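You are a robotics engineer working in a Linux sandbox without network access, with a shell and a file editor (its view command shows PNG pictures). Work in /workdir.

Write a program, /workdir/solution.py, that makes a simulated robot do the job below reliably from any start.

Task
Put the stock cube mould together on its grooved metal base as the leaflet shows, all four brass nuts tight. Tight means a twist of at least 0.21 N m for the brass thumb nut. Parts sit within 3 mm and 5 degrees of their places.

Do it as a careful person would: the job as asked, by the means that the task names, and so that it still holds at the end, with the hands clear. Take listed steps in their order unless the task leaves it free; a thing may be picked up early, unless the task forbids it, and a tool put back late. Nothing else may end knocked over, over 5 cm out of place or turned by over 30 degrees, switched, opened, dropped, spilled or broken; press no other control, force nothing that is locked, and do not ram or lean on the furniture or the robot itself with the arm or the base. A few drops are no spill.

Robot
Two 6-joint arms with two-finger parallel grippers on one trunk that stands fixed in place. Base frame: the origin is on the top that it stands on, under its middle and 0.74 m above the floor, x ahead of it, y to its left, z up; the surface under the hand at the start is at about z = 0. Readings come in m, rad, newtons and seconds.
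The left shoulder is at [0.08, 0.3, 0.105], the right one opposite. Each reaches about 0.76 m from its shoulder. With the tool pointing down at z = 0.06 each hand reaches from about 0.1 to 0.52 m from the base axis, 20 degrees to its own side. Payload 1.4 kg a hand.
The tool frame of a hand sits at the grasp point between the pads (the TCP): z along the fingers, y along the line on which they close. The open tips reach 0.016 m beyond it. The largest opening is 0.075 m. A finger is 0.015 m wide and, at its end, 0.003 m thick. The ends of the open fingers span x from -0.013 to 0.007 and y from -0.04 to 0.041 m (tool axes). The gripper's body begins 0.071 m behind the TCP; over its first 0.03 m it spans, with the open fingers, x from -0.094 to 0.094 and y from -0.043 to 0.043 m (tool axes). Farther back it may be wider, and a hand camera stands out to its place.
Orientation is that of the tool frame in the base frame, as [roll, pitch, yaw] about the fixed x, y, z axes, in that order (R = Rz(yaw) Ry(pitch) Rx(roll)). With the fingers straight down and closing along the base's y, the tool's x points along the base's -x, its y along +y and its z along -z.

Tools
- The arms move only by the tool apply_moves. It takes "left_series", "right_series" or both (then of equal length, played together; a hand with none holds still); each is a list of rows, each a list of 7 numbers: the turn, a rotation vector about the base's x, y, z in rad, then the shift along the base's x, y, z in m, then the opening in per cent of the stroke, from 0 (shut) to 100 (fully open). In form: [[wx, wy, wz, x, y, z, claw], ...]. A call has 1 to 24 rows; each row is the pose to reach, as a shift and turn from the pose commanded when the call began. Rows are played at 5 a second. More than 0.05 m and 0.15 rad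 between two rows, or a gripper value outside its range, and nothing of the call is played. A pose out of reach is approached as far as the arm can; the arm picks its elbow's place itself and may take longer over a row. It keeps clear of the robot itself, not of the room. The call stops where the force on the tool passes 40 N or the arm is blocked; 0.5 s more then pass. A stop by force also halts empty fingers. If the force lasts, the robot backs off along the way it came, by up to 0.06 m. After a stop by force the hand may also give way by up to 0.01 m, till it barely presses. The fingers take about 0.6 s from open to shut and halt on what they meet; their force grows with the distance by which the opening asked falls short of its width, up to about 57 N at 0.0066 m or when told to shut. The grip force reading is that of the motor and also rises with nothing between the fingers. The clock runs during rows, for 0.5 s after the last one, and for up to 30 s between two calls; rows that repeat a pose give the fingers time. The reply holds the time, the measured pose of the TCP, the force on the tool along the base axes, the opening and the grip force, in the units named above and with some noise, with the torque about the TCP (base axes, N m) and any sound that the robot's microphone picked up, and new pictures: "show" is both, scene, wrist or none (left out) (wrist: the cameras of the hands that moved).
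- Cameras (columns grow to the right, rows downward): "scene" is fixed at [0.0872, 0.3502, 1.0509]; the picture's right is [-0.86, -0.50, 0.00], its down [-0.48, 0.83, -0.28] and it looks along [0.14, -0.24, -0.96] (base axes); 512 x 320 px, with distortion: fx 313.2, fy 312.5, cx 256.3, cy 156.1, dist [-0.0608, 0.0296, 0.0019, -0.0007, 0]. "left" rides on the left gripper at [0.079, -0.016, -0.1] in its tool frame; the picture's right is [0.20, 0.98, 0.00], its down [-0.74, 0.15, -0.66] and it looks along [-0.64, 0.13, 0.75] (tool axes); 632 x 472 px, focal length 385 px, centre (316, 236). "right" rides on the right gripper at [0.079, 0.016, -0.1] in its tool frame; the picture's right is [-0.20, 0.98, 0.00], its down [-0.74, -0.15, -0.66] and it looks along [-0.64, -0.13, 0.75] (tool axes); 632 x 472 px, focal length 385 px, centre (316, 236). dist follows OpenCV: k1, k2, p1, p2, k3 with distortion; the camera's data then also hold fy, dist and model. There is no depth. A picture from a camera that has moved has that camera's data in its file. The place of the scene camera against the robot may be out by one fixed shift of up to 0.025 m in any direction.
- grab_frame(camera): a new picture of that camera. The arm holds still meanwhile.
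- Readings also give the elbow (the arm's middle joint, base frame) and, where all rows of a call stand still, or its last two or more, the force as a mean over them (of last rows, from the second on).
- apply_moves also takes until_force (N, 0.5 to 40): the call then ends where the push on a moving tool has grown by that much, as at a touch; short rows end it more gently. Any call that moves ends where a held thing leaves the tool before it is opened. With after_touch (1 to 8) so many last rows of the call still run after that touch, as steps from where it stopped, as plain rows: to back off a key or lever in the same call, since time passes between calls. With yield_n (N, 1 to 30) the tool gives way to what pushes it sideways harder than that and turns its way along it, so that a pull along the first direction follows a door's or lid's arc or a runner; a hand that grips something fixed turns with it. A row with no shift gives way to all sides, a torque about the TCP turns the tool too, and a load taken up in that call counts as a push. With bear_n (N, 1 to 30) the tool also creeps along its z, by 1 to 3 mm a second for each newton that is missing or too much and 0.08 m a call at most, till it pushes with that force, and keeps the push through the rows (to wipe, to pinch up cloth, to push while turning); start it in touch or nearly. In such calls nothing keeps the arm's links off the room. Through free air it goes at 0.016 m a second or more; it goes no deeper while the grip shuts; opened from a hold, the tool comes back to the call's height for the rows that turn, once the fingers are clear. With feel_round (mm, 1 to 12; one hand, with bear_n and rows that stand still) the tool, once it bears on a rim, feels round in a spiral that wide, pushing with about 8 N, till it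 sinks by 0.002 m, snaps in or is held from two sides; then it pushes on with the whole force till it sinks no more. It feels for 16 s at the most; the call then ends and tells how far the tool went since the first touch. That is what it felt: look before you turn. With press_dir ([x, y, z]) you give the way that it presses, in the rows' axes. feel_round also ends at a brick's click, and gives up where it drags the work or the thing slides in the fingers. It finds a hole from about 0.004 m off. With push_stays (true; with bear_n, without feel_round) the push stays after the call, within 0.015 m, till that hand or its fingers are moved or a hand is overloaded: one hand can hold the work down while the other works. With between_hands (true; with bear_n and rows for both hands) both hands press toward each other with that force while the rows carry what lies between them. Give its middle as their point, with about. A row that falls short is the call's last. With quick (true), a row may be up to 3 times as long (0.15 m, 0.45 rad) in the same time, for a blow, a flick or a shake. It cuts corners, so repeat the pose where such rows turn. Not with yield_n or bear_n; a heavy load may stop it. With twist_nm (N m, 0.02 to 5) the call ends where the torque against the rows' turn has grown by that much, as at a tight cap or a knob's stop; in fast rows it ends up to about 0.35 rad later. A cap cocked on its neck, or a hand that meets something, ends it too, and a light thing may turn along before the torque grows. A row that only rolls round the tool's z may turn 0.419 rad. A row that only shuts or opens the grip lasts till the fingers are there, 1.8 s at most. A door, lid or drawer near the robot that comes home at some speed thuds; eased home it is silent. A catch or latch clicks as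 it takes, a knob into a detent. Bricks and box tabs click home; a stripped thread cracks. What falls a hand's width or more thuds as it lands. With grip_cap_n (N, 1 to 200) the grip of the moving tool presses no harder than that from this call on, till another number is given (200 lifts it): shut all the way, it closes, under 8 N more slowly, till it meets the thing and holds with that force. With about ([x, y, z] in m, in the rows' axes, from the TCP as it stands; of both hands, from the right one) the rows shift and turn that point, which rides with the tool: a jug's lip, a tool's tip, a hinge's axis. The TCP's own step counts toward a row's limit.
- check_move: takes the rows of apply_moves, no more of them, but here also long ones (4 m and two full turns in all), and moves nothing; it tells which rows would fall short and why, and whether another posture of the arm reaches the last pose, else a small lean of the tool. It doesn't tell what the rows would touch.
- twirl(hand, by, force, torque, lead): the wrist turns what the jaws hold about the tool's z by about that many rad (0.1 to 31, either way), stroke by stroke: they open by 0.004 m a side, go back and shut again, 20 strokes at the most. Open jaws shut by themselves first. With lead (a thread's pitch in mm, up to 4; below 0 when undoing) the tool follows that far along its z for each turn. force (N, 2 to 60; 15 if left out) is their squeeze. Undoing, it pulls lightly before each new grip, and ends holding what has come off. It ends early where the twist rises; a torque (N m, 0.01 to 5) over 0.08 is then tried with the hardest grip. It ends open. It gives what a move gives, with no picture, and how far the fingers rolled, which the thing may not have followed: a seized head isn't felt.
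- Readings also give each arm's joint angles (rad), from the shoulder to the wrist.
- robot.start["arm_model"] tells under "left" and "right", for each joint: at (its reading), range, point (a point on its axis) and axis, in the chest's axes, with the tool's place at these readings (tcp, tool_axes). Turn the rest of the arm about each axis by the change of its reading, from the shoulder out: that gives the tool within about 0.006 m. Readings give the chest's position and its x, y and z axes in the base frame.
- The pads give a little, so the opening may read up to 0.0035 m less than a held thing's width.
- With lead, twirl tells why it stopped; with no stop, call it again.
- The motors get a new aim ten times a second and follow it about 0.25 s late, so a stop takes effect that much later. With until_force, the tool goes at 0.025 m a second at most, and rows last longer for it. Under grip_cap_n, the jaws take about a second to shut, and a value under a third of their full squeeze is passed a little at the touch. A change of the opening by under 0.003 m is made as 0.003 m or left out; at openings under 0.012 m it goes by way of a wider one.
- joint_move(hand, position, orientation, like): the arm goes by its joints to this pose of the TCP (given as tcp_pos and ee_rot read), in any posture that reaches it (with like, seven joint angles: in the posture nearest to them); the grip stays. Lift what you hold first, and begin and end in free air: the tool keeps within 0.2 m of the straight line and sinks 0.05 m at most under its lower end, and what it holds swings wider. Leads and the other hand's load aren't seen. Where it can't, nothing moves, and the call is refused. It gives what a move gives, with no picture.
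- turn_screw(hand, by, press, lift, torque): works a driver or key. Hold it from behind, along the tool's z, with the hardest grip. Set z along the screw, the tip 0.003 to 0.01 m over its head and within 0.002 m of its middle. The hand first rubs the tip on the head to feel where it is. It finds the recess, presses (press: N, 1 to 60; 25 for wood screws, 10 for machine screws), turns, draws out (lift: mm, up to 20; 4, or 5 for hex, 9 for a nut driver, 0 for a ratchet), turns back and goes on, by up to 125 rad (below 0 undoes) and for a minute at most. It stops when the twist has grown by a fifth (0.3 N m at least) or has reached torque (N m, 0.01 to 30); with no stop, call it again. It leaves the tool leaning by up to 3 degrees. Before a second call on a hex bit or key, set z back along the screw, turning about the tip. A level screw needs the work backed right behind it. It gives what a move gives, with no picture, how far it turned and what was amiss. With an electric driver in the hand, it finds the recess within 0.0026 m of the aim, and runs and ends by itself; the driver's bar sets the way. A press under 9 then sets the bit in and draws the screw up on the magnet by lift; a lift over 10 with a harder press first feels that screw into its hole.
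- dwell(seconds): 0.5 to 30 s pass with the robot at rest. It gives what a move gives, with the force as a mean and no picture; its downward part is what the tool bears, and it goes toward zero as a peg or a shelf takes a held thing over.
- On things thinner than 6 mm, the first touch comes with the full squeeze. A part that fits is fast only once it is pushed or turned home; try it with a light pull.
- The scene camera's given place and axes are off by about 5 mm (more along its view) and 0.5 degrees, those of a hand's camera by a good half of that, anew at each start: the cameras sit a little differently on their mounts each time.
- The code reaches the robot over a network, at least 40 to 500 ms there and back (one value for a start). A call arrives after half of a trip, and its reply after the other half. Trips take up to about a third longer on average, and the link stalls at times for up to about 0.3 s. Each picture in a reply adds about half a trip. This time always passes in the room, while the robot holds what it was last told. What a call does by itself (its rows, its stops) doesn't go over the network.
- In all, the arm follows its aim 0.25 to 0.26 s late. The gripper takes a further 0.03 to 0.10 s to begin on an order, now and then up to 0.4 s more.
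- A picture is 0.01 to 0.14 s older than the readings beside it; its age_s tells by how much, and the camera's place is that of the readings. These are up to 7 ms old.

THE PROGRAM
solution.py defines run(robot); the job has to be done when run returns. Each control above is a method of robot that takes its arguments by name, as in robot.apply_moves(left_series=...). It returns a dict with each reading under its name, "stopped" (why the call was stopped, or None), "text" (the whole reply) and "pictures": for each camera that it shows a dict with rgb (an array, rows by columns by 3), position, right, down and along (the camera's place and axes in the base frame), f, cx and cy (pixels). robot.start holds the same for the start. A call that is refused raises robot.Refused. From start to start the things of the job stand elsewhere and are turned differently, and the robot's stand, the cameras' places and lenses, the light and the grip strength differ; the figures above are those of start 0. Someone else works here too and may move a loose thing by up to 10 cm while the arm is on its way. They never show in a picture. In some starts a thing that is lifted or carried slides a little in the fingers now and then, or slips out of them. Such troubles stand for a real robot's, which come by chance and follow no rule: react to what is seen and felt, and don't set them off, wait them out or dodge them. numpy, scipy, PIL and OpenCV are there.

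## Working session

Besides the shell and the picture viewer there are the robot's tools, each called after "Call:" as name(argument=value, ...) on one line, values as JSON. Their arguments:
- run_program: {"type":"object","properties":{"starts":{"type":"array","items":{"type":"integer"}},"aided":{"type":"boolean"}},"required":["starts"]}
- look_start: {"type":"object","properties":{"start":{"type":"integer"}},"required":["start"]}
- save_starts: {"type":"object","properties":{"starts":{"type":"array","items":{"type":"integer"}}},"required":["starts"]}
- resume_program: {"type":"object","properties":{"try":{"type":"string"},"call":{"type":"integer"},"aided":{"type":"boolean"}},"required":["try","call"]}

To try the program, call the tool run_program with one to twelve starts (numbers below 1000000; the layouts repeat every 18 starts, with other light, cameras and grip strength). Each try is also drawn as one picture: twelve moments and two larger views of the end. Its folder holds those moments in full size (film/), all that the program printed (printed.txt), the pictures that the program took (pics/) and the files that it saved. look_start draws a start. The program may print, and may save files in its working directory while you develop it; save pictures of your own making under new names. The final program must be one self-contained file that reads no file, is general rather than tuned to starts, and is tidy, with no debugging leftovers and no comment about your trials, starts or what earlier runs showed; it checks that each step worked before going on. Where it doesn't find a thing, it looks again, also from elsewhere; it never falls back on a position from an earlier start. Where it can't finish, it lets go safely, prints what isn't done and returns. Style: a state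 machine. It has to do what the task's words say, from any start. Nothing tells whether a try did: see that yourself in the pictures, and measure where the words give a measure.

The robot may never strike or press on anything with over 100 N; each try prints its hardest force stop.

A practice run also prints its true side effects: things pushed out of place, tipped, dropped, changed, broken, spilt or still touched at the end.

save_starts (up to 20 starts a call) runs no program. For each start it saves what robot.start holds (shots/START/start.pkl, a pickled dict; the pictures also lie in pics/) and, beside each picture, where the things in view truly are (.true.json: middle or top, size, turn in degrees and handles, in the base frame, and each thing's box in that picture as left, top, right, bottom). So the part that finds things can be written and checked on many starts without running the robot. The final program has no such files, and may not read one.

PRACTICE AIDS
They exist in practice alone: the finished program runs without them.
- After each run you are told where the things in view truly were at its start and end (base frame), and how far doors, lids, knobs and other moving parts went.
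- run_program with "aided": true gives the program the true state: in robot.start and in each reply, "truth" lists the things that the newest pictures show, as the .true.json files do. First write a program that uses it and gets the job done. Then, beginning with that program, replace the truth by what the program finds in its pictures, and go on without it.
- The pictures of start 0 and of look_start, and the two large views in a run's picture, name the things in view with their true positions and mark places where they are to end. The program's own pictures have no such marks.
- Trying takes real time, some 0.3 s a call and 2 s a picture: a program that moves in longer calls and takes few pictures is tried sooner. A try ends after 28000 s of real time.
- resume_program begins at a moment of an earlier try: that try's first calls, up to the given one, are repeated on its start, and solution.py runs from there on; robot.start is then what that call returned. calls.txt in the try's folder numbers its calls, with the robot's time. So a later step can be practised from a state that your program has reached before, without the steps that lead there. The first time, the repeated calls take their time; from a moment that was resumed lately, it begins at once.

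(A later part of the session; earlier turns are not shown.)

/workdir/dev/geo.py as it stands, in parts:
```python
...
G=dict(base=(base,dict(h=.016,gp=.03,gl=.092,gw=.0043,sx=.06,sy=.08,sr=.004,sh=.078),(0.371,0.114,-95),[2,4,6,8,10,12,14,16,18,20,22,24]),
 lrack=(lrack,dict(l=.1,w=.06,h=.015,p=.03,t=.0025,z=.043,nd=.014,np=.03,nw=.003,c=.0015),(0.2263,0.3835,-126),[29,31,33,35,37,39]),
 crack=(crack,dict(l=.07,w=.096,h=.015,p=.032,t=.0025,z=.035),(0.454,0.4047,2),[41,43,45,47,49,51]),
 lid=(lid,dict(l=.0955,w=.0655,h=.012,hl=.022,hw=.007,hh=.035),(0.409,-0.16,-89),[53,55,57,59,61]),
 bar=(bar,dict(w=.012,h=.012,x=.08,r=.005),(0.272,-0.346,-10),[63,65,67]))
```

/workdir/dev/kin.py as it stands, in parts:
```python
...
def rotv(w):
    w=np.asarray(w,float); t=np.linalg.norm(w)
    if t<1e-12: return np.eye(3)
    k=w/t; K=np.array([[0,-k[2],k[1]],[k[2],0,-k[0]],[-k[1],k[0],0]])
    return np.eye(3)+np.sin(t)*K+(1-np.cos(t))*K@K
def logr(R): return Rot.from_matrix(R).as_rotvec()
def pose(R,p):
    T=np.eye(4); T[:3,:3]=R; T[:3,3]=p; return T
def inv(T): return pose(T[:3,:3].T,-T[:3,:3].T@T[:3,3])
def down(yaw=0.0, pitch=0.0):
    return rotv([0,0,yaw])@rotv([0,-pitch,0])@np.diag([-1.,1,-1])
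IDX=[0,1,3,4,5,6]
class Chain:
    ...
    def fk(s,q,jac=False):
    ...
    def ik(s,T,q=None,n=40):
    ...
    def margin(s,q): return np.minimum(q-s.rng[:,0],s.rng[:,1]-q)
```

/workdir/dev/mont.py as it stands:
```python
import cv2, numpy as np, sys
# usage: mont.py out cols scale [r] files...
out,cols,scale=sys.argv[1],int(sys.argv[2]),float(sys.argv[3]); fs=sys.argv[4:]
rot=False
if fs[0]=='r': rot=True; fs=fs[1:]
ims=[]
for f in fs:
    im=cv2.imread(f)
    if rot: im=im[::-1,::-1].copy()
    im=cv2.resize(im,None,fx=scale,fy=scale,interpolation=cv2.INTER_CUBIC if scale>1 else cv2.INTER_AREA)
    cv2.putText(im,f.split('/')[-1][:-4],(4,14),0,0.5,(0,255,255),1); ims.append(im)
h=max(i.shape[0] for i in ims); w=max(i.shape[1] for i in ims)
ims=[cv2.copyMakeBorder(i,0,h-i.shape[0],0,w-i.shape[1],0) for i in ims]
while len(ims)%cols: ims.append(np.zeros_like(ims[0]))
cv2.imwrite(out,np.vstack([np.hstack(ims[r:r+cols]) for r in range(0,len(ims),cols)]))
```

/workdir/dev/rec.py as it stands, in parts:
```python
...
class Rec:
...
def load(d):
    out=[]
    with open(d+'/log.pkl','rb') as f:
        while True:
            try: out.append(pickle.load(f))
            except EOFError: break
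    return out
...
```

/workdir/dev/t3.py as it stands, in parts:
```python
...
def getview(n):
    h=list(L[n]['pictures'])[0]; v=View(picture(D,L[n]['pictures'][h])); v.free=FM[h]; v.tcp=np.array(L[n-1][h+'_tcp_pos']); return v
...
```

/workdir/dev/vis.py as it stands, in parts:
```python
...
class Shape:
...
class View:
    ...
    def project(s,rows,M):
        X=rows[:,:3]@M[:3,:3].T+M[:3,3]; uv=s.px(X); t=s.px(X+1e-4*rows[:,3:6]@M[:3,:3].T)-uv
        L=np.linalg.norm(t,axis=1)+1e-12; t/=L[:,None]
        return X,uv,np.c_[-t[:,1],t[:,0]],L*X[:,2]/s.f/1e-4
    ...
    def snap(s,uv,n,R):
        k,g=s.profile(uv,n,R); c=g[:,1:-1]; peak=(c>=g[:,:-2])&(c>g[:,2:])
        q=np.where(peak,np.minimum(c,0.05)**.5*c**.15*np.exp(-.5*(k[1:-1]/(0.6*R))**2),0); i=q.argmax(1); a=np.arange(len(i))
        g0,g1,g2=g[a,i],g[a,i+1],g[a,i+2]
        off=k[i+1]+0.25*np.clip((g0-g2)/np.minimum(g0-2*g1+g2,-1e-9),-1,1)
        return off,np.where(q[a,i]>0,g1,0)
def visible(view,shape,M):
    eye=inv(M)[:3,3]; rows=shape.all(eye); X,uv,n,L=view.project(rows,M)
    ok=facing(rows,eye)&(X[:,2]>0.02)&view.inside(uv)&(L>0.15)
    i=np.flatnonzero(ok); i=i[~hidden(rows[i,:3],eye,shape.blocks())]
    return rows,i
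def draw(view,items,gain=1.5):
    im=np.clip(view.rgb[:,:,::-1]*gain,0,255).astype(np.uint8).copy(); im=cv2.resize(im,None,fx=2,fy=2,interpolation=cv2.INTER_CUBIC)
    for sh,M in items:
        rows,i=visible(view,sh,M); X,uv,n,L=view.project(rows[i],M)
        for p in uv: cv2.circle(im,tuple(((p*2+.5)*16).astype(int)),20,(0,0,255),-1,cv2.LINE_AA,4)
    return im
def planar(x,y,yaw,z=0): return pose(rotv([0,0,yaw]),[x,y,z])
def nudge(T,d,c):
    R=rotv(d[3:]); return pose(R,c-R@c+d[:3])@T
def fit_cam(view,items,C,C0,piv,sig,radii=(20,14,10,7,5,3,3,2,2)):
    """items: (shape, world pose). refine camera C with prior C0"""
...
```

View /workdir/dev/base.png

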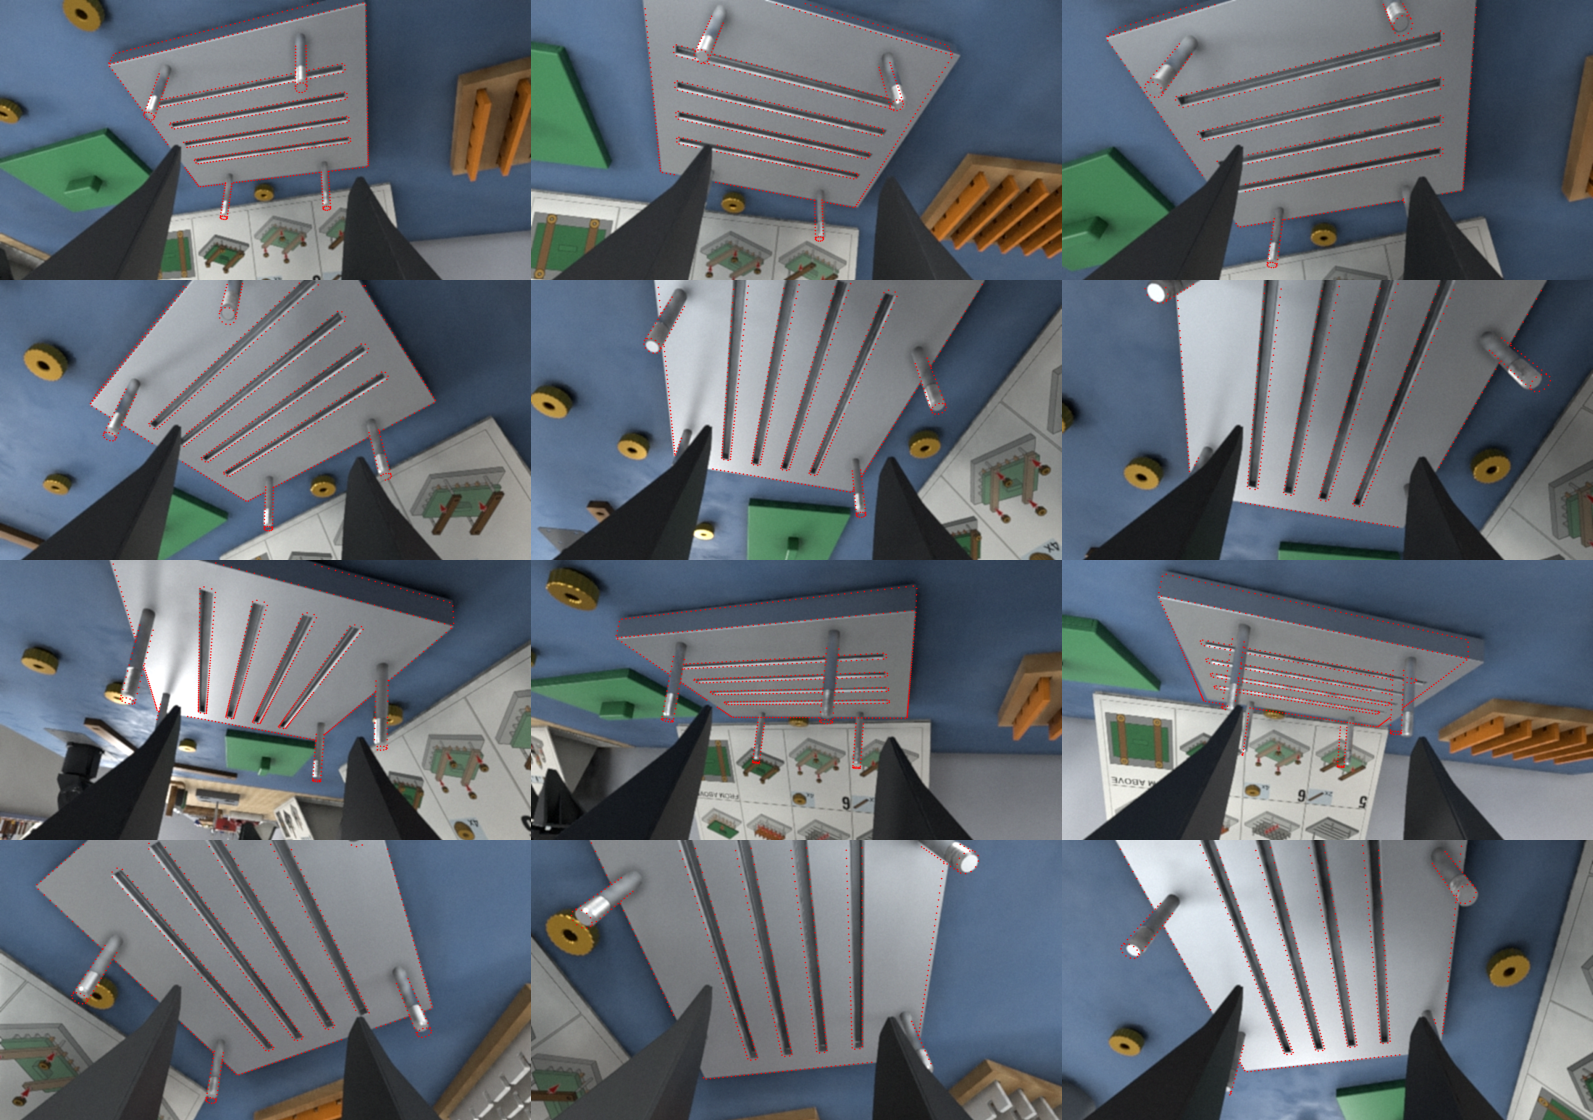

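```bash
cd /workdir; cat > dev/t4.py <<'E'
import sys; sys.path.insert(0,'dev')
from t3 import *
def bundle(name,over={},fixed=(),multi=8):
    fn,g,(x,y,a),ns=G[name]; g=dict(g,**over); T=planar(x,y,np.radians(a)); Cs=pickle.load(open(f'dev/{name}.pkl','rb')); V={n:getview(n) for n in ns}
    keys=[k for k in g if k not in fixed]; K=len(keys); sig=np.r_[[.01]*3,[.06]*3]; rng=np.random.default_rng(1)
    for it,R in enumerate([8,8,6,6,5,5,4,4,3,3,3,2,2,2,2]):
        Shape.fixed=None; sh=fn(g); Shape.fixed=sh.ns; ds=[fn(dict(g,**{k:g[k]+1e-5})) for k in keys]; Shape.fixed=None
        if it in (0,4,8):
            for n in ns:
                v=V[n]; ref=np.median([np.r_[(Cs[m]@inv(V[m].read)@np.r_[V[m].tcp,1])[:3]-V[m].tcp,logr((Cs[m]@inv(V[m].read))[:3,:3])] for m in ns],0)
                c=[fit_cam(v,[(sh,T)],Cs[n],v.read,v.tcp,sig,(4,3,2,2))]+[fit_cam(v,[(sh,T)],nudge(v.read,ref+rng.normal(size=6)*sig*.1,v.tcp),v.read,v.tcp,sig,(10,7,5,3,2,2)) for _ in range(multi)]
                Cs[n]=max(c,key=lambda r:r[1])[0]
        H=np.eye(K+6*len(ns))*1e2; H[:K,:K]=np.eye(K)/.003**2; b=np.zeros(len(H))
        for j,n in enumerate(ns):
            v=V[n]; C=Cs[n]; M=inv(C)@T; rows,i=visible(v,sh,M); rows=rows[i]; X,uv,nn,_=v.project(rows,M); off,st=v.snap(uv,nn,R)
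            a_=v.f/X[:,2:]*np.c_[nn,-(nn*X[:,:2]).sum(1)/X[:,2]]@C[:3,:3].T; W=X@C[:3,:3].T+C[:3,3]
            J=np.zeros((len(i),len(H))); J[:,K+6*j:K+6*j+6]=-np.c_[a_,np.cross(W-v.tcp,a_)]
            for k,d in enumerate(ds): J[:,k]=((v.project(d.all(inv(M)[:3,3])[i],M)[1]-uv)*nn).sum(1)/1e-5
            w=rows[:,12]*np.clip(st/0.03,0,1)**2/(1+(off/(0.35*R))**2)**2
            H+=J.T@(J*w[:,None]); b+=J.T@(w*off)
        d=np.linalg.solve(H,b)
        for k,key in enumerate(keys): g[key]+=d[k]
        for j,n in enumerate(ns): Cs[n]=nudge(Cs[n],d[K+6*j:K+6*j+6],V[n].tcp)
    print(name,{k:round(float(v)*1000,2) for k,v in g.items()}); sh=fn(g); ims=[]
    for n in ns:
        v=V[n]; C,sc,N=fit_cam(v,[(sh,T)],Cs[n],v.read,v.tcp,sig,(2,)); Dd=C@inv(v.read)
        print(n,round(sc,2),((Dd[:3,:3]@v.tcp+Dd[:3,3]-v.tcp)*1000).round(1),np.degrees(logr(Dd[:3,:3])).round(1))
        ims.append(cv2.resize(draw(v,[(sh,inv(C)@T)]),None,fx=.42,fy=.42,interpolation=cv2.INTER_AREA)[:280])
    while len(ims)%3: ims.append(ims[0]*0)
    cv2.imwrite(f'dev/{name}.png',np.vstack([np.hstack(ims[r:r+3]) for r in range(0,len(ims),3)])); pickle.dump(Cs,open(f'dev/{name}.pkl','wb'))
if __name__=='__main__': bundle(sys.argv[1],eval(sys.argv[2]) if len(sys.argv)>2 else {},sys.argv[3:])
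E
export OMP_NUM_THREADS=1; (python3 dev/t4.py base "dict(h=.02,gw=.0037)" & (python3 dev/t3.py lrack crack lid bar >/dev/null; for n in lrack crack lid bar; do python3 dev/t4.py $n; done); wait)
python3 -c "
import cv2,numpy as np
cv2.imwrite('dev/a.png',np.vstack([cv2.imread(f'dev/{n}.png') for n in ['lrack','crack']]));cv2.imwrite('dev/b.png',np.vstack([cv2.imread(f'dev/{n}.png') for n in ['lid','bar']]))"
```

```text
base {'h': 16.87, 'gp': 29.72, 'gl': 89.67, 'gw': 2.87, 'sx': 59.77, 'sy': 79.39, 'sr': 3.88, 'sh': 74.96}
2 0.75 [-0.2 -0.8 -9.4] [ 0.6  0.3 -2.4]
4 0.74 [ 1.3  0.4 -8.6] [ 0.5  0.9 -2.3]
6 0.79 [-0.2 -1.1 -7.8] [ 0.6  0.7 -2.4]
8 0.83 [ 1.4 -1.8 -4.8] [ 0.7  1.4 -2.3]
10 0.85 [ 0.5 -0.6 -8.1] [ 0.   0.4 -2.3]
12 0.85 [ 0.5  1.4 -8.5] [ 0.2  1.  -2.2]
14 0.83 [ 1.1 -2.4 -6.7] [-0.2 -0.6 -2.1]
16 0.82 [  1.7  -0.9 -11.1] [ 1.5 -0.7 -2.2]
18 0.78 [ 3.4  1.9 -9.3] [ 2.3  1.  -2. ]
20 0.88 [ 0.8 -1.5 -8. ] [ 0.3  0.8 -2.4]
22 0.87 [-0.3 -1.9 -8.1] [ 0.1  0.6 -2.5]
24 0.83 [ 0.4  1.1 -8. ] [ 0.3  0.1 -2. ]
lrack {'l': 100.65, 'w': 60.36, 'h': 15.48, 'p': 30.1, 't': 2.74, 'z': 42.7, 'nd': 14.69, 'np': 30.16, 'nw': 3.07, 'c': 1.25}
29 0.84 [-1.  -5.5 -4.8] [-0.8 -0.2 -2.4]
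31 0.84 [-0.7 -6.  -3.8] [-0.9 -0.3 -2.3]
33 0.84 [-1.3 -1.8 -5. ] [-0.9 -0.3 -1.9]
35 0.84 [-2.5 -1.8 -4.6] [-0.8 -0.  -2. ]
37 0.84 [-1.9 -4.  -5. ] [-0.8 -0.2 -2.4]
39 0.84 [ 0.7 -4.5 -5.1] [-0.1 -0.9 -2. ]
crack {'l': 70.9, 'w': 95.87, 'h': 15.61, 'p': 32.08, 't': 2.61, 'z': 34.79}
41 0.92 [-3.  -1.8 -2.8] [-0.8  0.  -2.4]
43 0.9 [-2.5 -1.4 -3.1] [-0.8  0.2 -2.3]
45 0.95 [-1.2 -4.8 -3.3] [-0.9  0.2 -2.7]
47 0.95 [ 0.2 -5.  -2.2] [-0.8 -0.1 -2.6]
49 0.86 [-1.4 -1.8 -5.8] [-0.2  1.4 -2.4]
51 0.87 [-2.3 -3.5 -5. ] [ 0.4  0.3 -2.3]
lid {'l': 95.9, 'w': 65.55, 'h': 11.22, 'hl': 22.96, 'hw': 7.65, 'hh': 33.22}
53 0.93 [ 2.1 11.2  2.3] [ 2.4 -3.7 -2.1]
55 0.91 [ 0.1 12.  -1.5] [ 1.6 -3.8 -2.1]
57 0.88 [-4.3  9.6 -1.5] [ 1.7 -3.5 -2.4]
59 0.83 [-3.3  5.4  7.9] [ 0.6 -2.7 -1.5]
61 0.46 [ 0.7 -1.8 -2.4] [ 2.  -3.8 -0.9]
bar {'w': 11.97, 'h': 11.46, 'x': 79.64, 'r': 4.18}
63 0.98 [ 9.2 -1.1 -4.3] [-0.2 -4.  -2.6]
65 0.93 [-1.1  5.4  0.8] [-1.  -3.3 -2.4]
67 0.96 [-1.9 -1.9  7.5] [-2.1 -3.2 -2. ]
```

View /workdir/dev/a.png

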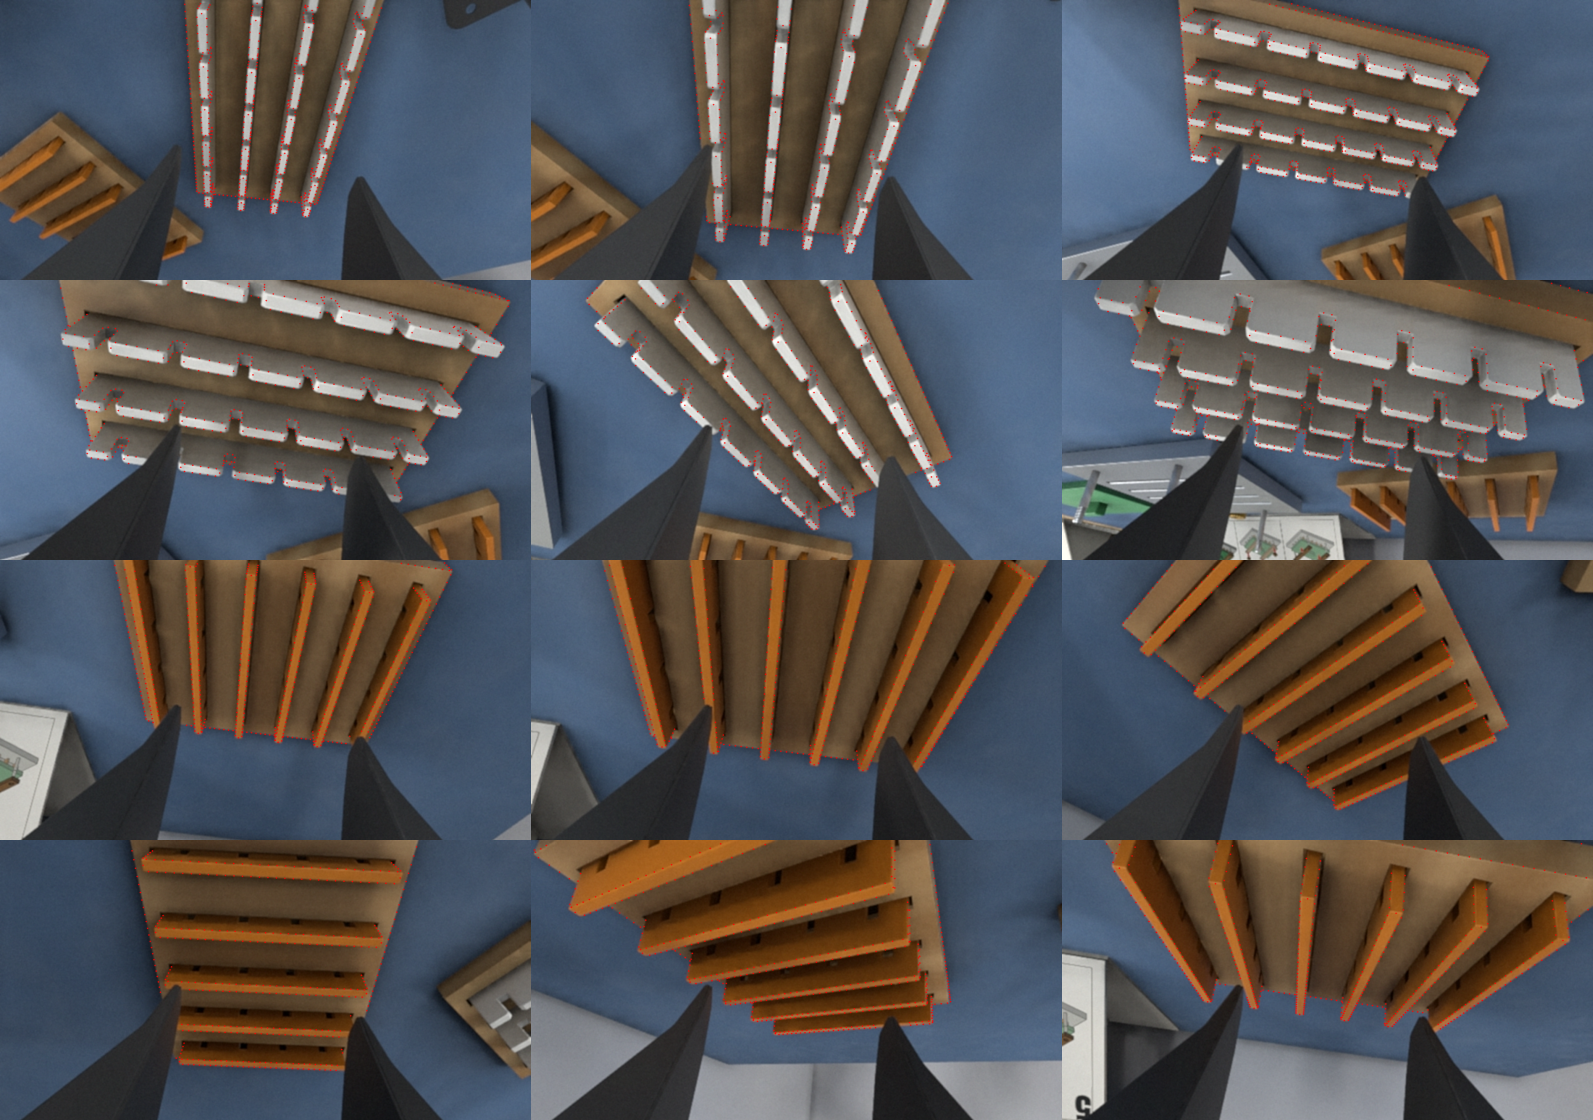

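View /workdir/dev/b.png

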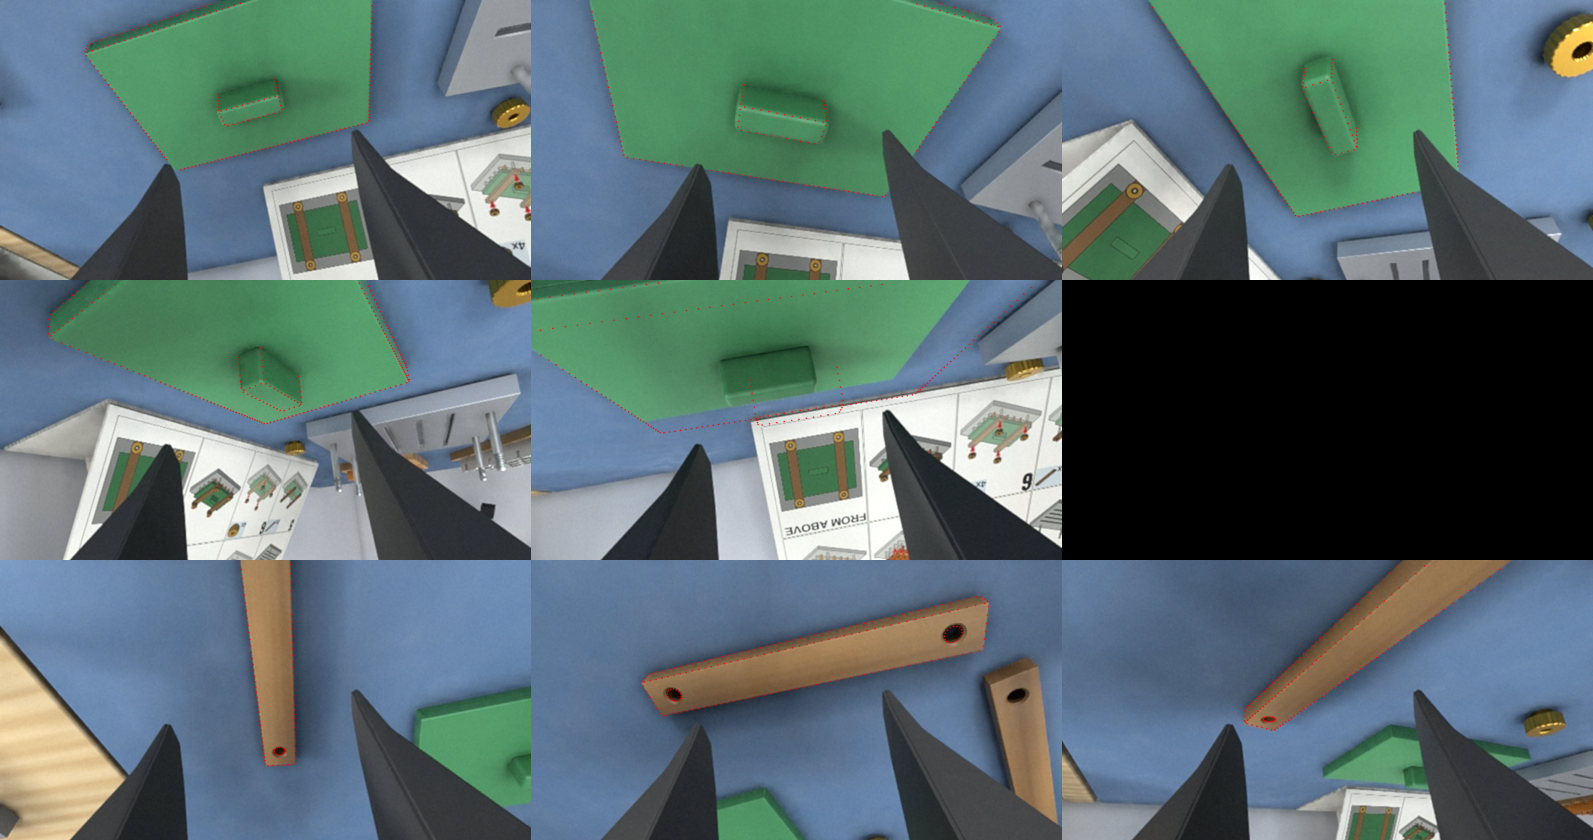

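```bash
cd /workdir; cat > dev/lay.py <<'E'
import json, pickle, numpy as np
from vis import planar
def layout(i):
    th=[]
    for c in ['scene','left','right']:
        for t in json.load(open(f'/workdir/shots/{i}/pics/000_{c}.true.json'))['things']:
            if not any(t['name']==u['name'] and t['centre']==u['centre'] for u in th): th.append(t)
    d={}
    for t in th: d.setdefault(t['name'],[]).append(planar(t['centre'][0],t['centre'][1],np.radians(t['yaw'])))
    return d
def start(i): return pickle.load(open(f'/workdir/shots/{i}/start.pkl','rb'))
E
cat > dev/reach.py <<'E'
import sys; sys.path.insert(0,'dev')
from vis import *; from lay import *
s=start(0); ch={h:Chain(s,h) for h in('left','right')}
def ok(h,T):
    q,e=ch[h].ik(T,n=15); m=ch[h].margin(q); return e<1e-3 and m.min()>0.05 and q[2]>0.25
def can(h,F,z,up,th,off):
    for fl in (0,np.pi):
        G=F@planar(0,0,fl)@pose(down(0,th),[-off,0,z]); U=G.copy(); U[2,3]+=up
        if ok(h,G) and ok(h,U): return True
    return False
TH=[0,.1,.2,.3,.4,.5,.6,.7,.8]
def mint(h,F,z,up,off):
    for th in TH:
        if can(h,F,z,up,th,off): return int(th*10+.01)
    return '-'
for i in range(18):
    d=layout(i); B=d['mould base'][0]; o=f'{i:2d} '
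    gr=[B@planar(0,(k-1.5)*.03,0) for k in range(4)]; cr=[B@planar((k-2.5)*.03,0,np.pi/2) for k in range(6)]
    bars=[B@planar(x,0,np.pi/2) for x in (-.06,.06)]
    for h in ('left','right'):
        f=lambda Fs,z,up,off:''.join(str(mint(h,F,z,up,off)) for F in Fs)
        o+=f"| {h[0]} long {f(d['long slat'],.037,.03,.0)}>{f(gr,.038,.04,.0)} cross {f(d['cross slat'],.03,.03,0):6s}>{f(cr,.038,.04,0)} lid {f(d['mould lid'],.025,.03,0)}>{f([B],.065,.045,0)} bar {f(d['clamp bar'],.017,.03,0)}>{f(bars,.066,.04,0)} "
    print(o)
E
OMP_NUM_THREADS=1 python3 dev/reach.py
```

```text
 0 | l long 0000>0000 cross 000000>000000 lid 6>0 bar -3>00 | r long ---->3345 cross ------>-86421 lid 0>4 bar 00>-3 
 1 | l long 0000>0000 cross 110000>000000 lid 7>0 bar 43>00 | r long ---->1123 cross ------>532100 lid 0>2 bar 00>51 
 2 | l long 0000>0000 cross 000000>000001 lid 8>0 bar 5->02 | r long 8--->1234 cross ------>543210 lid 0>3 bar 00>62 
 3 | l long 0000>2100 cross 000000>321000 lid ->2 bar 0->30 | r long 7777>2100 cross ------>000122 lid 0>2 bar 00>13 
 4 | l long 0000>2235 cross 000000>122346 lid ->4 bar -->26 | r long 4444>0000 cross ----86>100000 lid 0>0 bar 00>10 
 5 | l long 0000>0000 cross 211111>000000 lid 3>0 bar 00>00 | r long ---->6678 cross ------>----75 lid 2>7 bar 00>-7 
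 6 | l long 0000>6678 cross 000112>568--- lid ->7 bar -->6- | r long 0000>0000 cross -76543>000000 lid 0>0 bar 00>00 
 7 | l long 0000>678- cross 00123 >568--- lid ->8 bar 4->6- | r long 0000>0000 cross 87665 >000000 lid 0>0 bar 00>00 
 8 | l long 0000>0000 cross 000000>000000 lid 7>0 bar 40>00 | r long 8--->1122 cross ------>532100 lid 0>2 bar 00>51 
 9 | l long 0000>0000 cross 222222>000000 lid 7>0 bar 3->00 | r long ---->0000 cross ------>211000 lid 0>0 bar 00>21 
10 | l long 0000>2346 cross 211111>223456 lid ->5 bar -->36 | r long 3445>0000 cross ------>000000 lid 0>0 bar 00>10 
11 | l long 0000>0000 cross 000000>000000 lid 6>0 bar 32>01 | r long ---->3456 cross ------>-86432 lid 0>5 bar 00>-3 
12 | l long 0000>3210 cross 000000>321100 lid ->2 bar 6->41 | r long 7776>2100 cross ------>000123 lid 0>2 bar 00>03 
13 | l long 0000>0000 cross 000000>000000 lid 7>0 bar 41>00 | r long ---->0000 cross ------>000001 lid 0>0 bar 00>01 
14 | l long 0000>0000 cross 000000>000000 lid 4>0 bar 00>00 | r long ---->3568 cross ------>334567 lid 0>7 bar 00>47 
15 | l long 0000>0000 cross 000000>000000 lid 7>0 bar 33>00 | r long ---->2345 cross ------>-75321 lid 0>4 bar 00>83 
16 | l long 0000>2345 cross 000000>123467 lid ->4 bar -->27 | r long 1111>0000 cross -----8>100000 lid 0>0 bar 00>20 
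17 | l long 0000>0123 cross 000000>001224 lid ->2 bar -0>14 | r long 5566>0113 cross ------>321100 lid 0>2 bar 00>41 
```

```bash
cd /workdir; cat > dev/t5.py <<'E'
import sys; sys.path.insert(0,'dev')
from t3 import *
from scipy.optimize import least_squares
ch=Chain(L[0],'left'); data=[]
G['base'][1].update(h=.016,gl=.0905,gw=.003,sh=.077)
for j,name in enumerate(['base','lrack','crack']):
    fn,g,(x,y,a),ns=G[name]; T=planar(x,y,np.radians(a)); Cs=pickle.load(open(f'dev/{name}.pkl','rb')); sh=fn(g)
    for n in ns:
        v=getview(n); C=fit_cam(v,[(sh,T)],Cs[n],v.read,v.tcp,np.r_[[.01]*3,[.06]*3],(4,3,3,2,2,2))[0]
        r=L[n-1]; Tr=pose(Rot.from_euler('xyz',r['left_ee_rot']).as_matrix(),r['left_tcp_pos'])
        data.append((j,n,np.array(r['left_joint angles'])[IDX],Tr,v.read,C,T))
X=[inv(d[3])@d[4] for d in data]; print(np.std([x[:3,3] for x in X],0)*1000)
for d in data:
    F=ch.fk(d[2]); E=inv(F)@d[3]; print(d[1],(E[:3,3]*1000).round(1),np.degrees(logr(E[:3,:3])).round(2),((inv(F)@d[4])[:3,3]*1000).round(1))
X0=X[0]
def torque(q):
    T,J,P=ch.fk(q,True); A=J[3:].T
    c=[(P[1]+P[2])/2,(P[2]+P[3])/2,P[4],(P[5]+T[:3,3])/2]; m=[1.2,1.,.6,.9]; first=[1,2,3,5]
    return np.array([sum(mm*A[i]@np.cross(cc-P[i],[0,0,-9.81]) for cc,mm,f in zip(c,m,first) if f>=i) for i in range(6)])
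TQ=[torque(d[2]) for d in data]
def res(p,sag,show=False):
    out=[]
    for (j,n,q,Tr,Cr,C,T),tq in zip(data,TQ):
        Cp=ch.fk(q+p[:6]+sag*p[21:27]*tq)@inv(ch.fk(q))@Cr@pose(rotv(p[9:12]),p[6:9])
        Tp=T@planar(*p[12+3*j:15+3*j]); E=inv(X0@inv(Cp)@Tp@inv(T)@C@inv(X0))
        out.append(np.r_[E[:3,3]/.001,logr(E[:3,:3])/.005])
        if show: print(n,(E[:3,3]*1000).round(1),np.degrees(logr(E[:3,:3])).round(2))
    return np.r_[np.concatenate(out),p/np.r_[[.04]*6,[.003]*3,[.005]*3,[.0005,.0005,.006]*3,[.02]*6]]
for sag in (0,1):
    r=least_squares(res,np.zeros(27),args=(sag,)); p=r.x; print(r.cost,np.degrees(p[:6]).round(2),(p[6:9]*1000).round(1),np.degrees(p[9:12]).round(2),np.degrees(p[21:]).round(2))
res(p,1,True)
E
OMP_NUM_THREADS=1 python3 dev/t5.py
cat > solution.py <<'E'
import sys; sys.path.insert(0,'/workdir/dev')
from kin import *
from rec import Rec
def run(robot):
    robot=Rec(robot)
    ch={h:Chain(robot.start,h) for h in('left','right')}
    def jm(h,p,R):
        q,e=ch[h].ik(pose(R,p))
        if e>1e-3 or ch[h].margin(q).min()<0.0: print('noik',h,p,e,q.round(2)); return False
        try:
            r=robot.joint_move(hand=h,position=list(map(float,p)),orientation=Rot.from_matrix(R).as_euler('xyz').tolist()); return True
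        except robot.Refused as e:
            print('refused',p,e); return False
    def claw(h,c,n=4): return robot.apply_moves(**{h+'_series':[[0.]*6+[c]]*n})
    for h in ('left','right'):
        sg=1 if h=='left' else -1
        jm(h,[0.2,sg*0.5,0.12],down(sg*1.0,0.0))
        for c in (100,80,60,40,25,10,0):
            r=claw(h,c); print(r[h+'_opening'],r[h+'_grasp_force']); robot.grab_frame(camera=h)
        claw(h,100)
    jm('right',[0.3,-0.15,0.13],down(np.pi/2,1.0))
    for c in (100,20):
        claw('left',c)
        for yaw in (0,-0.8,-np.pi/2,-2.4):
            if jm('left',[0.3,0.1,0.13],down(yaw,0.0)): robot.grab_frame(camera='right')
E
```

```text
[0.27657177 0.1975551  0.16332919]
2 [-0.2  0.1  0. ] [-0.04 -0.02 -0.01] [  79.   -16.6 -100.8]
4 [-0.1  0.   0. ] [-0.01  0.03 -0.03] [  79.1  -16.9 -100.6]
6 [-0.1 -0.2  0.3] [ 0.06 -0.05  0.04] [  79.1  -16.9 -100.4]
8 [ 0.   0.2 -0.2] [-0.01  0.03 -0.05] [  79.3  -16.5 -100.7]
10 [-0.   0.  -0.1] [-0.07  0.07 -0.03] [  78.7  -16.5 -100.8]
12 [-0.2  0.2  0.3] [-0.06 -0.05  0.03] [  78.4  -16.5 -100.6]
14 [-0.  -0.3  0.1] [ 0.04 -0.    0.05] [  79.   -16.9 -100.7]
16 [ 0.4  0.2 -0.1] [-0.05  0.06 -0.05] [  79.3  -16.9 -101. ]
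18 [ 0.1 -0.   0.2] [-0.03  0.01  0.01] [  79.4  -17.  -100.7]
20 [ 0.3 -0.2  0.3] [0.03 0.02 0.05] [  79.1  -16.9 -100.4]
22 [-0.1  0.1 -0.1] [ 0.01 -0.   -0.03] [  78.9  -16.5 -100.6]
24 [-0.3 -0.5  0.4] [ 0.01 -0.04  0.  ] [  78.4  -16.9 -100.3]
29 [ 0.1 -0.  -0.2] [-0.02 -0.04  0.03] [  79.2  -16.6 -100.9]
31 [-0.2 -0.   0.4] [ 0.06 -0.03  0.02] [  78.7  -16.5 -100.2]
33 [-0.1 -0.3  0.3] [0.02 0.02 0.03] [  79.8  -16.4 -100.5]
35 [0.2 0.  0. ] [ 0.03  0.09 -0.02] [  79.3  -16.7 -100.9]
37 [ 0.3 -0.1 -0. ] [0.04 0.04 0.02] [  79.4  -16.8 -100.7]
39 [ 0.2 -0.2  0.1] [0.09 0.04 0.02] [  79.3  -16.9 -100.9]
41 [-0.3  0.2 -0.2] [-0.04 -0.12 -0.01] [  79.1  -16.5 -100.9]
43 [0.1 0.1 0.2] [0.04 0.06 0.01] [  79.4  -16.7 -100.7]
45 [-0.  -0.   0.1] [ 0.09  0.01 -0.01] [  79.5  -16.7 -100.9]
47 [0.1 0.5 0.1] [-0.14  0.07  0.03] [  78.9  -16.3 -100.4]
49 [ 0.4 -0.2 -0.3] [ 0.09 -0.03  0.03] [  79.2  -16.9 -101.1]
51 [ 0.1  0.4 -0.3] [-0.12  0.03 -0.04] [  79.2  -16.3 -100.6]
132.1822045481464 [-0.05 -0.05  0.81 -0.37 -0.53 -2.34] [-1.5 -3.   1.3] [ 0.19 -0.13 -0.02] [0. 0. 0. 0. 0. 0.]
122.19152531194194 [-0.05  0.36 -1.6  -0.2  -0.52 -2.31] [-1.6 -3.1  1.4] [ 0.16 -0.13 -0.02] [ 0.   -0.04  0.43 -0.35 -0.38  0.03]
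2 [-1.6  0.2 -2.6] [ 0.38  0.07 -0.02]
4 [ 0.8 -0.3 -2.9] [ 0.57 -0.1   0.18]
6 [ 0.7  0.2 -2.6] [ 0.51 -0.3  -0.17]
8 [ 2.1 -0.2  0.4] [-0.14 -1.    0.1 ]
10 [ 0.2  0.1 -1. ] [ 0.08 -0.49 -0.03]
12 [-0.3 -0.5 -2.7] [-0.11 -0.39  0.06]
14 [-0.9 -0.7 -0.4] [ 0.02 -0.51 -0.11]
16 [-1.2 -0.5 -1.5] [ 0.51  0.76 -0.39]
18 [-0.1 -1.  -2. ] [ 0.32 -0.08 -0.27]
20 [ 0.6  0.6 -2.3] [ 0.2   0.29 -0.08]
22 [-0.3 -0.  -2.5] [ 0.11  0.44 -0.12]
24 [-1.   0.1 -1.7] [ 0.06 -0.57  0.36]
29 [-1.   0.   0.4] [-0.64  0.23 -0.09]
31 [-0.7  1.4  1.5] [-0.03  0.02 -0.05]
33 [ 0.6 -0.7  0.7] [0.02 0.74 0.24]
35 [ 0.  -0.2  1.6] [-0.02  0.62  0.16]
37 [0.2 0.3 1.1] [-0.61  0.64 -0.11]
39 [1.7 0.3 0.8] [ 0.08  0.47 -0.02]
41 [-0.  -0.5  2.9] [-0.43 -0.16  0.14]
43 [-0.2 -0.9  2.5] [-0.42  0.    0.2 ]
45 [-0.5  1.4  2.3] [-0.14 -0.46 -0.09]
47 [-1.2  0.8  2.6] [ 0.08 -0.03 -0.2 ]
49 [1.  0.1 2. ] [-0.36 -0.18  0.04]
51 [1.3 0.6 3. ] [-0.16 -0.08  0.21]
```

Call:
run_program(starts=[1])

```text
start 1: the program ran to its end; ended at 56 s after 51 calls; force stops 0; side effects: none; picture: runs/005_start1/film.png
truly, at the start (base frame, m): mould base middle [0.273, 0.11, 0.039], turned -80.0 degrees; long slat middle [0.253, 0.41, 0.025], turned -97.0 degrees; long slat middle [0.283, 0.406, 0.025], turned -97.0 degrees; long slat middle [0.313, 0.402, 0.025], turned -97.0 degrees; long slat middle [0.343, 0.398, 0.025], turned -97.0 degrees; cross slat middle [0.495, 0.466, 0.021], turned -10.0 degrees; cross slat middle [0.49, 0.434, 0.021], turned -10.0 degrees; cross slat middle [0.484, 0.403, 0.021], turned -10.0 degrees; cross slat middle [0.478, 0.372, 0.021], turned -10.0 degrees; cross slat middle [0.472, 0.341, 0.021], turned -10.0 degrees; cross slat middle [0.466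, 0.309, 0.021], turned -10.0 degrees; mould lid middle [0.448, -0.138, 0.018], turned -88.0 degrees; clamp bar middle [0.303, -0.173, 0.006], turned -68.0 degrees; clamp bar middle [0.2, -0.197, 0.006], turned 87.0 degrees; brass thumb nut middle [0.151, -0.16, 0.008], turned -172.0 degrees; brass thumb nut middle [0.505, -0.284, 0.008], turned 36.0 degrees
truly, at the end (base frame, m): mould base middle [0.273, 0.11, 0.039], turned -80.0 degrees; long slat middle [0.253, 0.41, 0.025], turned -97.0 degrees; long slat middle [0.283, 0.406, 0.025], turned -97.0 degrees; long slat middle [0.313, 0.402, 0.025], turned -97.0 degrees; long slat middle [0.343, 0.398, 0.025], turned -97.0 degrees; cross slat middle [0.495, 0.466, 0.021], turned -10.0 degrees; cross slat middle [0.49, 0.434, 0.021], turned -10.0 degrees; cross slat middle [0.484, 0.403, 0.021], turned -10.0 degrees; cross slat middle [0.478, 0.372, 0.021], turned -10.0 degrees; cross slat middle [0.472, 0.341, 0.021], turned -10.0 degrees; cross slat middle [0.466, 0.309, 0.021], turned -10.0 degrees; mould lid middle [0.448, -0.138, 0.018], turned -88.0 degrees; clamp bar middle [0.303, -0.173, 0.006], turned -68.0 degrees; clamp bar middle [0.2, -0.197, 0.006], turned 87.0 degrees; brass thumb nut middle [0.428, 0.1, 0.008], turned 48.0 degrees; brass thumb nut middle [0.494, 0.019, 0.008], turned -141.0 degrees
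0.075 0.2
0.06 0.1
0.0451 0.1
0.0299 0.2
0.019 0.1
0.008 0.1
0.0 42.0
0.075 0.0
0.06 0.1
0.0451 0.1
0.0299 0.0
0.019 0.0
0.008 0.0
0.0 41.8
```

```bash
cd /workdir; python3 - <<'E'
s=open('dev/t5.py').read()
s=s.replace("Cp=ch.fk(q+p[:6]","Cp=nudge(np.eye(4),p[27:33],ch.pt[1])@ch.fk(q+p[:6]").replace("Tp=T@planar(*p[12+3*j:15+3*j])","Tp=T@planar(*p[12+3*j:15+3*j],p[33]*(j==0))").replace("[.02]*6]]","[.02]*6,[MT]*3,[MT*3]*3,BZ]]").replace("np.zeros(27)","np.zeros(34)")
s=s.replace("for sag in (0,1):","for sag,MT,BZ in ((0,1e-6,1e-6),(0,1e-6,.005),(0,.003,1e-6),(1,1e-6,.005),(1,.003,1e-6),(1,.003,.005)):").replace("np.degrees(p[21:]).round(2))","np.degrees(p[21:27]).round(2),(p[27:]*1000).round(1))").replace("for d in data:\n    F","for d in []:\n    F")
open('dev/t5.py','w').write(s)
E
OMP_NUM_THREADS=1 python3 dev/t5.py; cd runs/005_start1/im; ls | tr '\n' ' '; M="python3 /workdir/dev/mont.py"; $M /workdir/dev/a.png 4 0.62 r $(ls *_right.png | tail -8);  $M /workdir/dev/b.png 3 0.7 0003_left.png 0009_left.png 0011_left.png 0013_left.png 0015_left.png $(ls *_right.png | sed -n 7p)
```

```text
[0.27657177 0.1975551  0.16332919]
132.18152821688827 [-0.05 -0.05  0.81 -0.37 -0.53 -2.34] [-1.5 -3.   1.3] [ 0.19 -0.13 -0.02] [-0.  0. -0. -0. -0.  0.] [ 0. -0.  0.  0. -0.  0.  0.]
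85.89664777330997 [-0.05 -0.09  0.51 -0.05 -0.53 -2.34] [-1.6 -2.5  1.2] [ 0.21 -0.13 -0.02] [ 0. -0. -0. -0. -0. -0.] [ 0.  -0.   0.   0.  -0.   0.   3.9]
50.67847606193577 [-0.31  0.34  1.26 -0.5  -0.93 -2.32] [-1.1 -2.8  0.7] [ 0.23 -0.18 -0.08] [ 0. -0. -0.  0.  0. -0.] [  2.9  -0.8   0.4   9.2 -13.9   0.4   0. ]
81.12765648538989 [-0.05  0.17 -0.76 -0.02 -0.52 -2.32] [-1.6 -2.5  1.1] [ 0.19 -0.14 -0.03] [ 0.   -0.03  0.23 -0.15 -0.5   0.02] [ 0.  -0.   0.   0.  -0.   0.   3.7]
48.93629935167655 [-0.3   0.14  0.51 -0.46 -0.93 -2.32] [-1.1 -2.8  0.8] [ 0.25 -0.18 -0.08] [-0.    0.02  0.16 -0.2   0.26  0.01] [  3.2  -0.8   0.6   9.1 -14.9   0.4   0. ]
36.10478964270531 [-0.24  0.03  0.91 -0.36 -0.66 -2.39] [-1.2 -2.9  0.9] [ 0.25 -0.16 -0.06] [ 0.    0.03  0.07 -0.01  0.37  0.02] [  3.4  -1.2   1.3   2.8 -14.8   0.4   3. ]
2 [-0.5 -0.  -1. ] [-0.02  0.11  0.06]
4 [ 1.2 -0.1 -0.9] [ 0.11 -0.2   0.2 ]
6 [ 0.7  0.6 -0.7] [ 0.13 -0.08 -0.21]
8 [2.3 0.  1.7] [-0.39 -0.69  0.09]
10 [0.4 0.6 0.3] [ 0.07 -0.08 -0.09]
12 [ 0.   0.3 -0.7] [-0.01  0.11 -0.03]
14 [-0.1 -0.3  0.5] [-0.07 -0.14 -0.11]
16 [-0.6 -0.1 -0.2] [ 0.17  0.49 -0.07]
18 [ 1.3 -0.2  0.6] [ 0.02 -0.29  0.04]
20 [ 0.4  0.5 -0. ] [-0.07 -0.09 -0.13]
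22 [-0.7 -0.3 -0.4] [ 0.05 -0.01 -0.21]
24 [-0.5  0.9 -0.1] [ 0.27 -0.15  0.27]
29 [-0.4 -0.4 -0.9] [-0.14  0.07 -0.13]
31 [ 0.1  0.6 -0.1] [ 0.49 -0.04 -0.06]
33 [-0.1 -1.2 -0.4] [-0.01  0.25  0.23]
35 [-0.5 -0.4  0.2] [-0.04  0.24  0.15]
37 [-0.1 -0.6 -0.4] [-0.3   0.25 -0.13]
39 [0.  0.3 0.3] [-0.12  0.06  0.1 ]
41 [-0.6 -0.7  0.8] [-0.15 -0.07  0.08]
43 [-0.8 -1.   0.5] [-0.13  0.14  0.15]
45 [-0.6  1.   0.3] [ 0.02 -0.2  -0.14]
47 [-0.8  0.3  0.6] [ 0.11  0.24 -0.25]
49 [ 0.1 -0.2 -0.6] [-0.16  0.05  0.02]
51 [-0.4  0.4  0.4] [-0.01 -0.13  0.13]
0000_left.png 0000_right.png 0000_scene.png 0003_left.png 0005_left.png 0007_left.png 0009_left.png 0011_left.png 0013_left.png 0015_left.png 0019_right.png 0021_right.png 0023_right.png 0025_right.png 0027_right.png 0029_right.png 0031_right.png 0036_right.png 0038_right.png 0040_right.png 0042_right.png 0045_right.png 0047_right.png 0049_right.png 0051_right.png 
```

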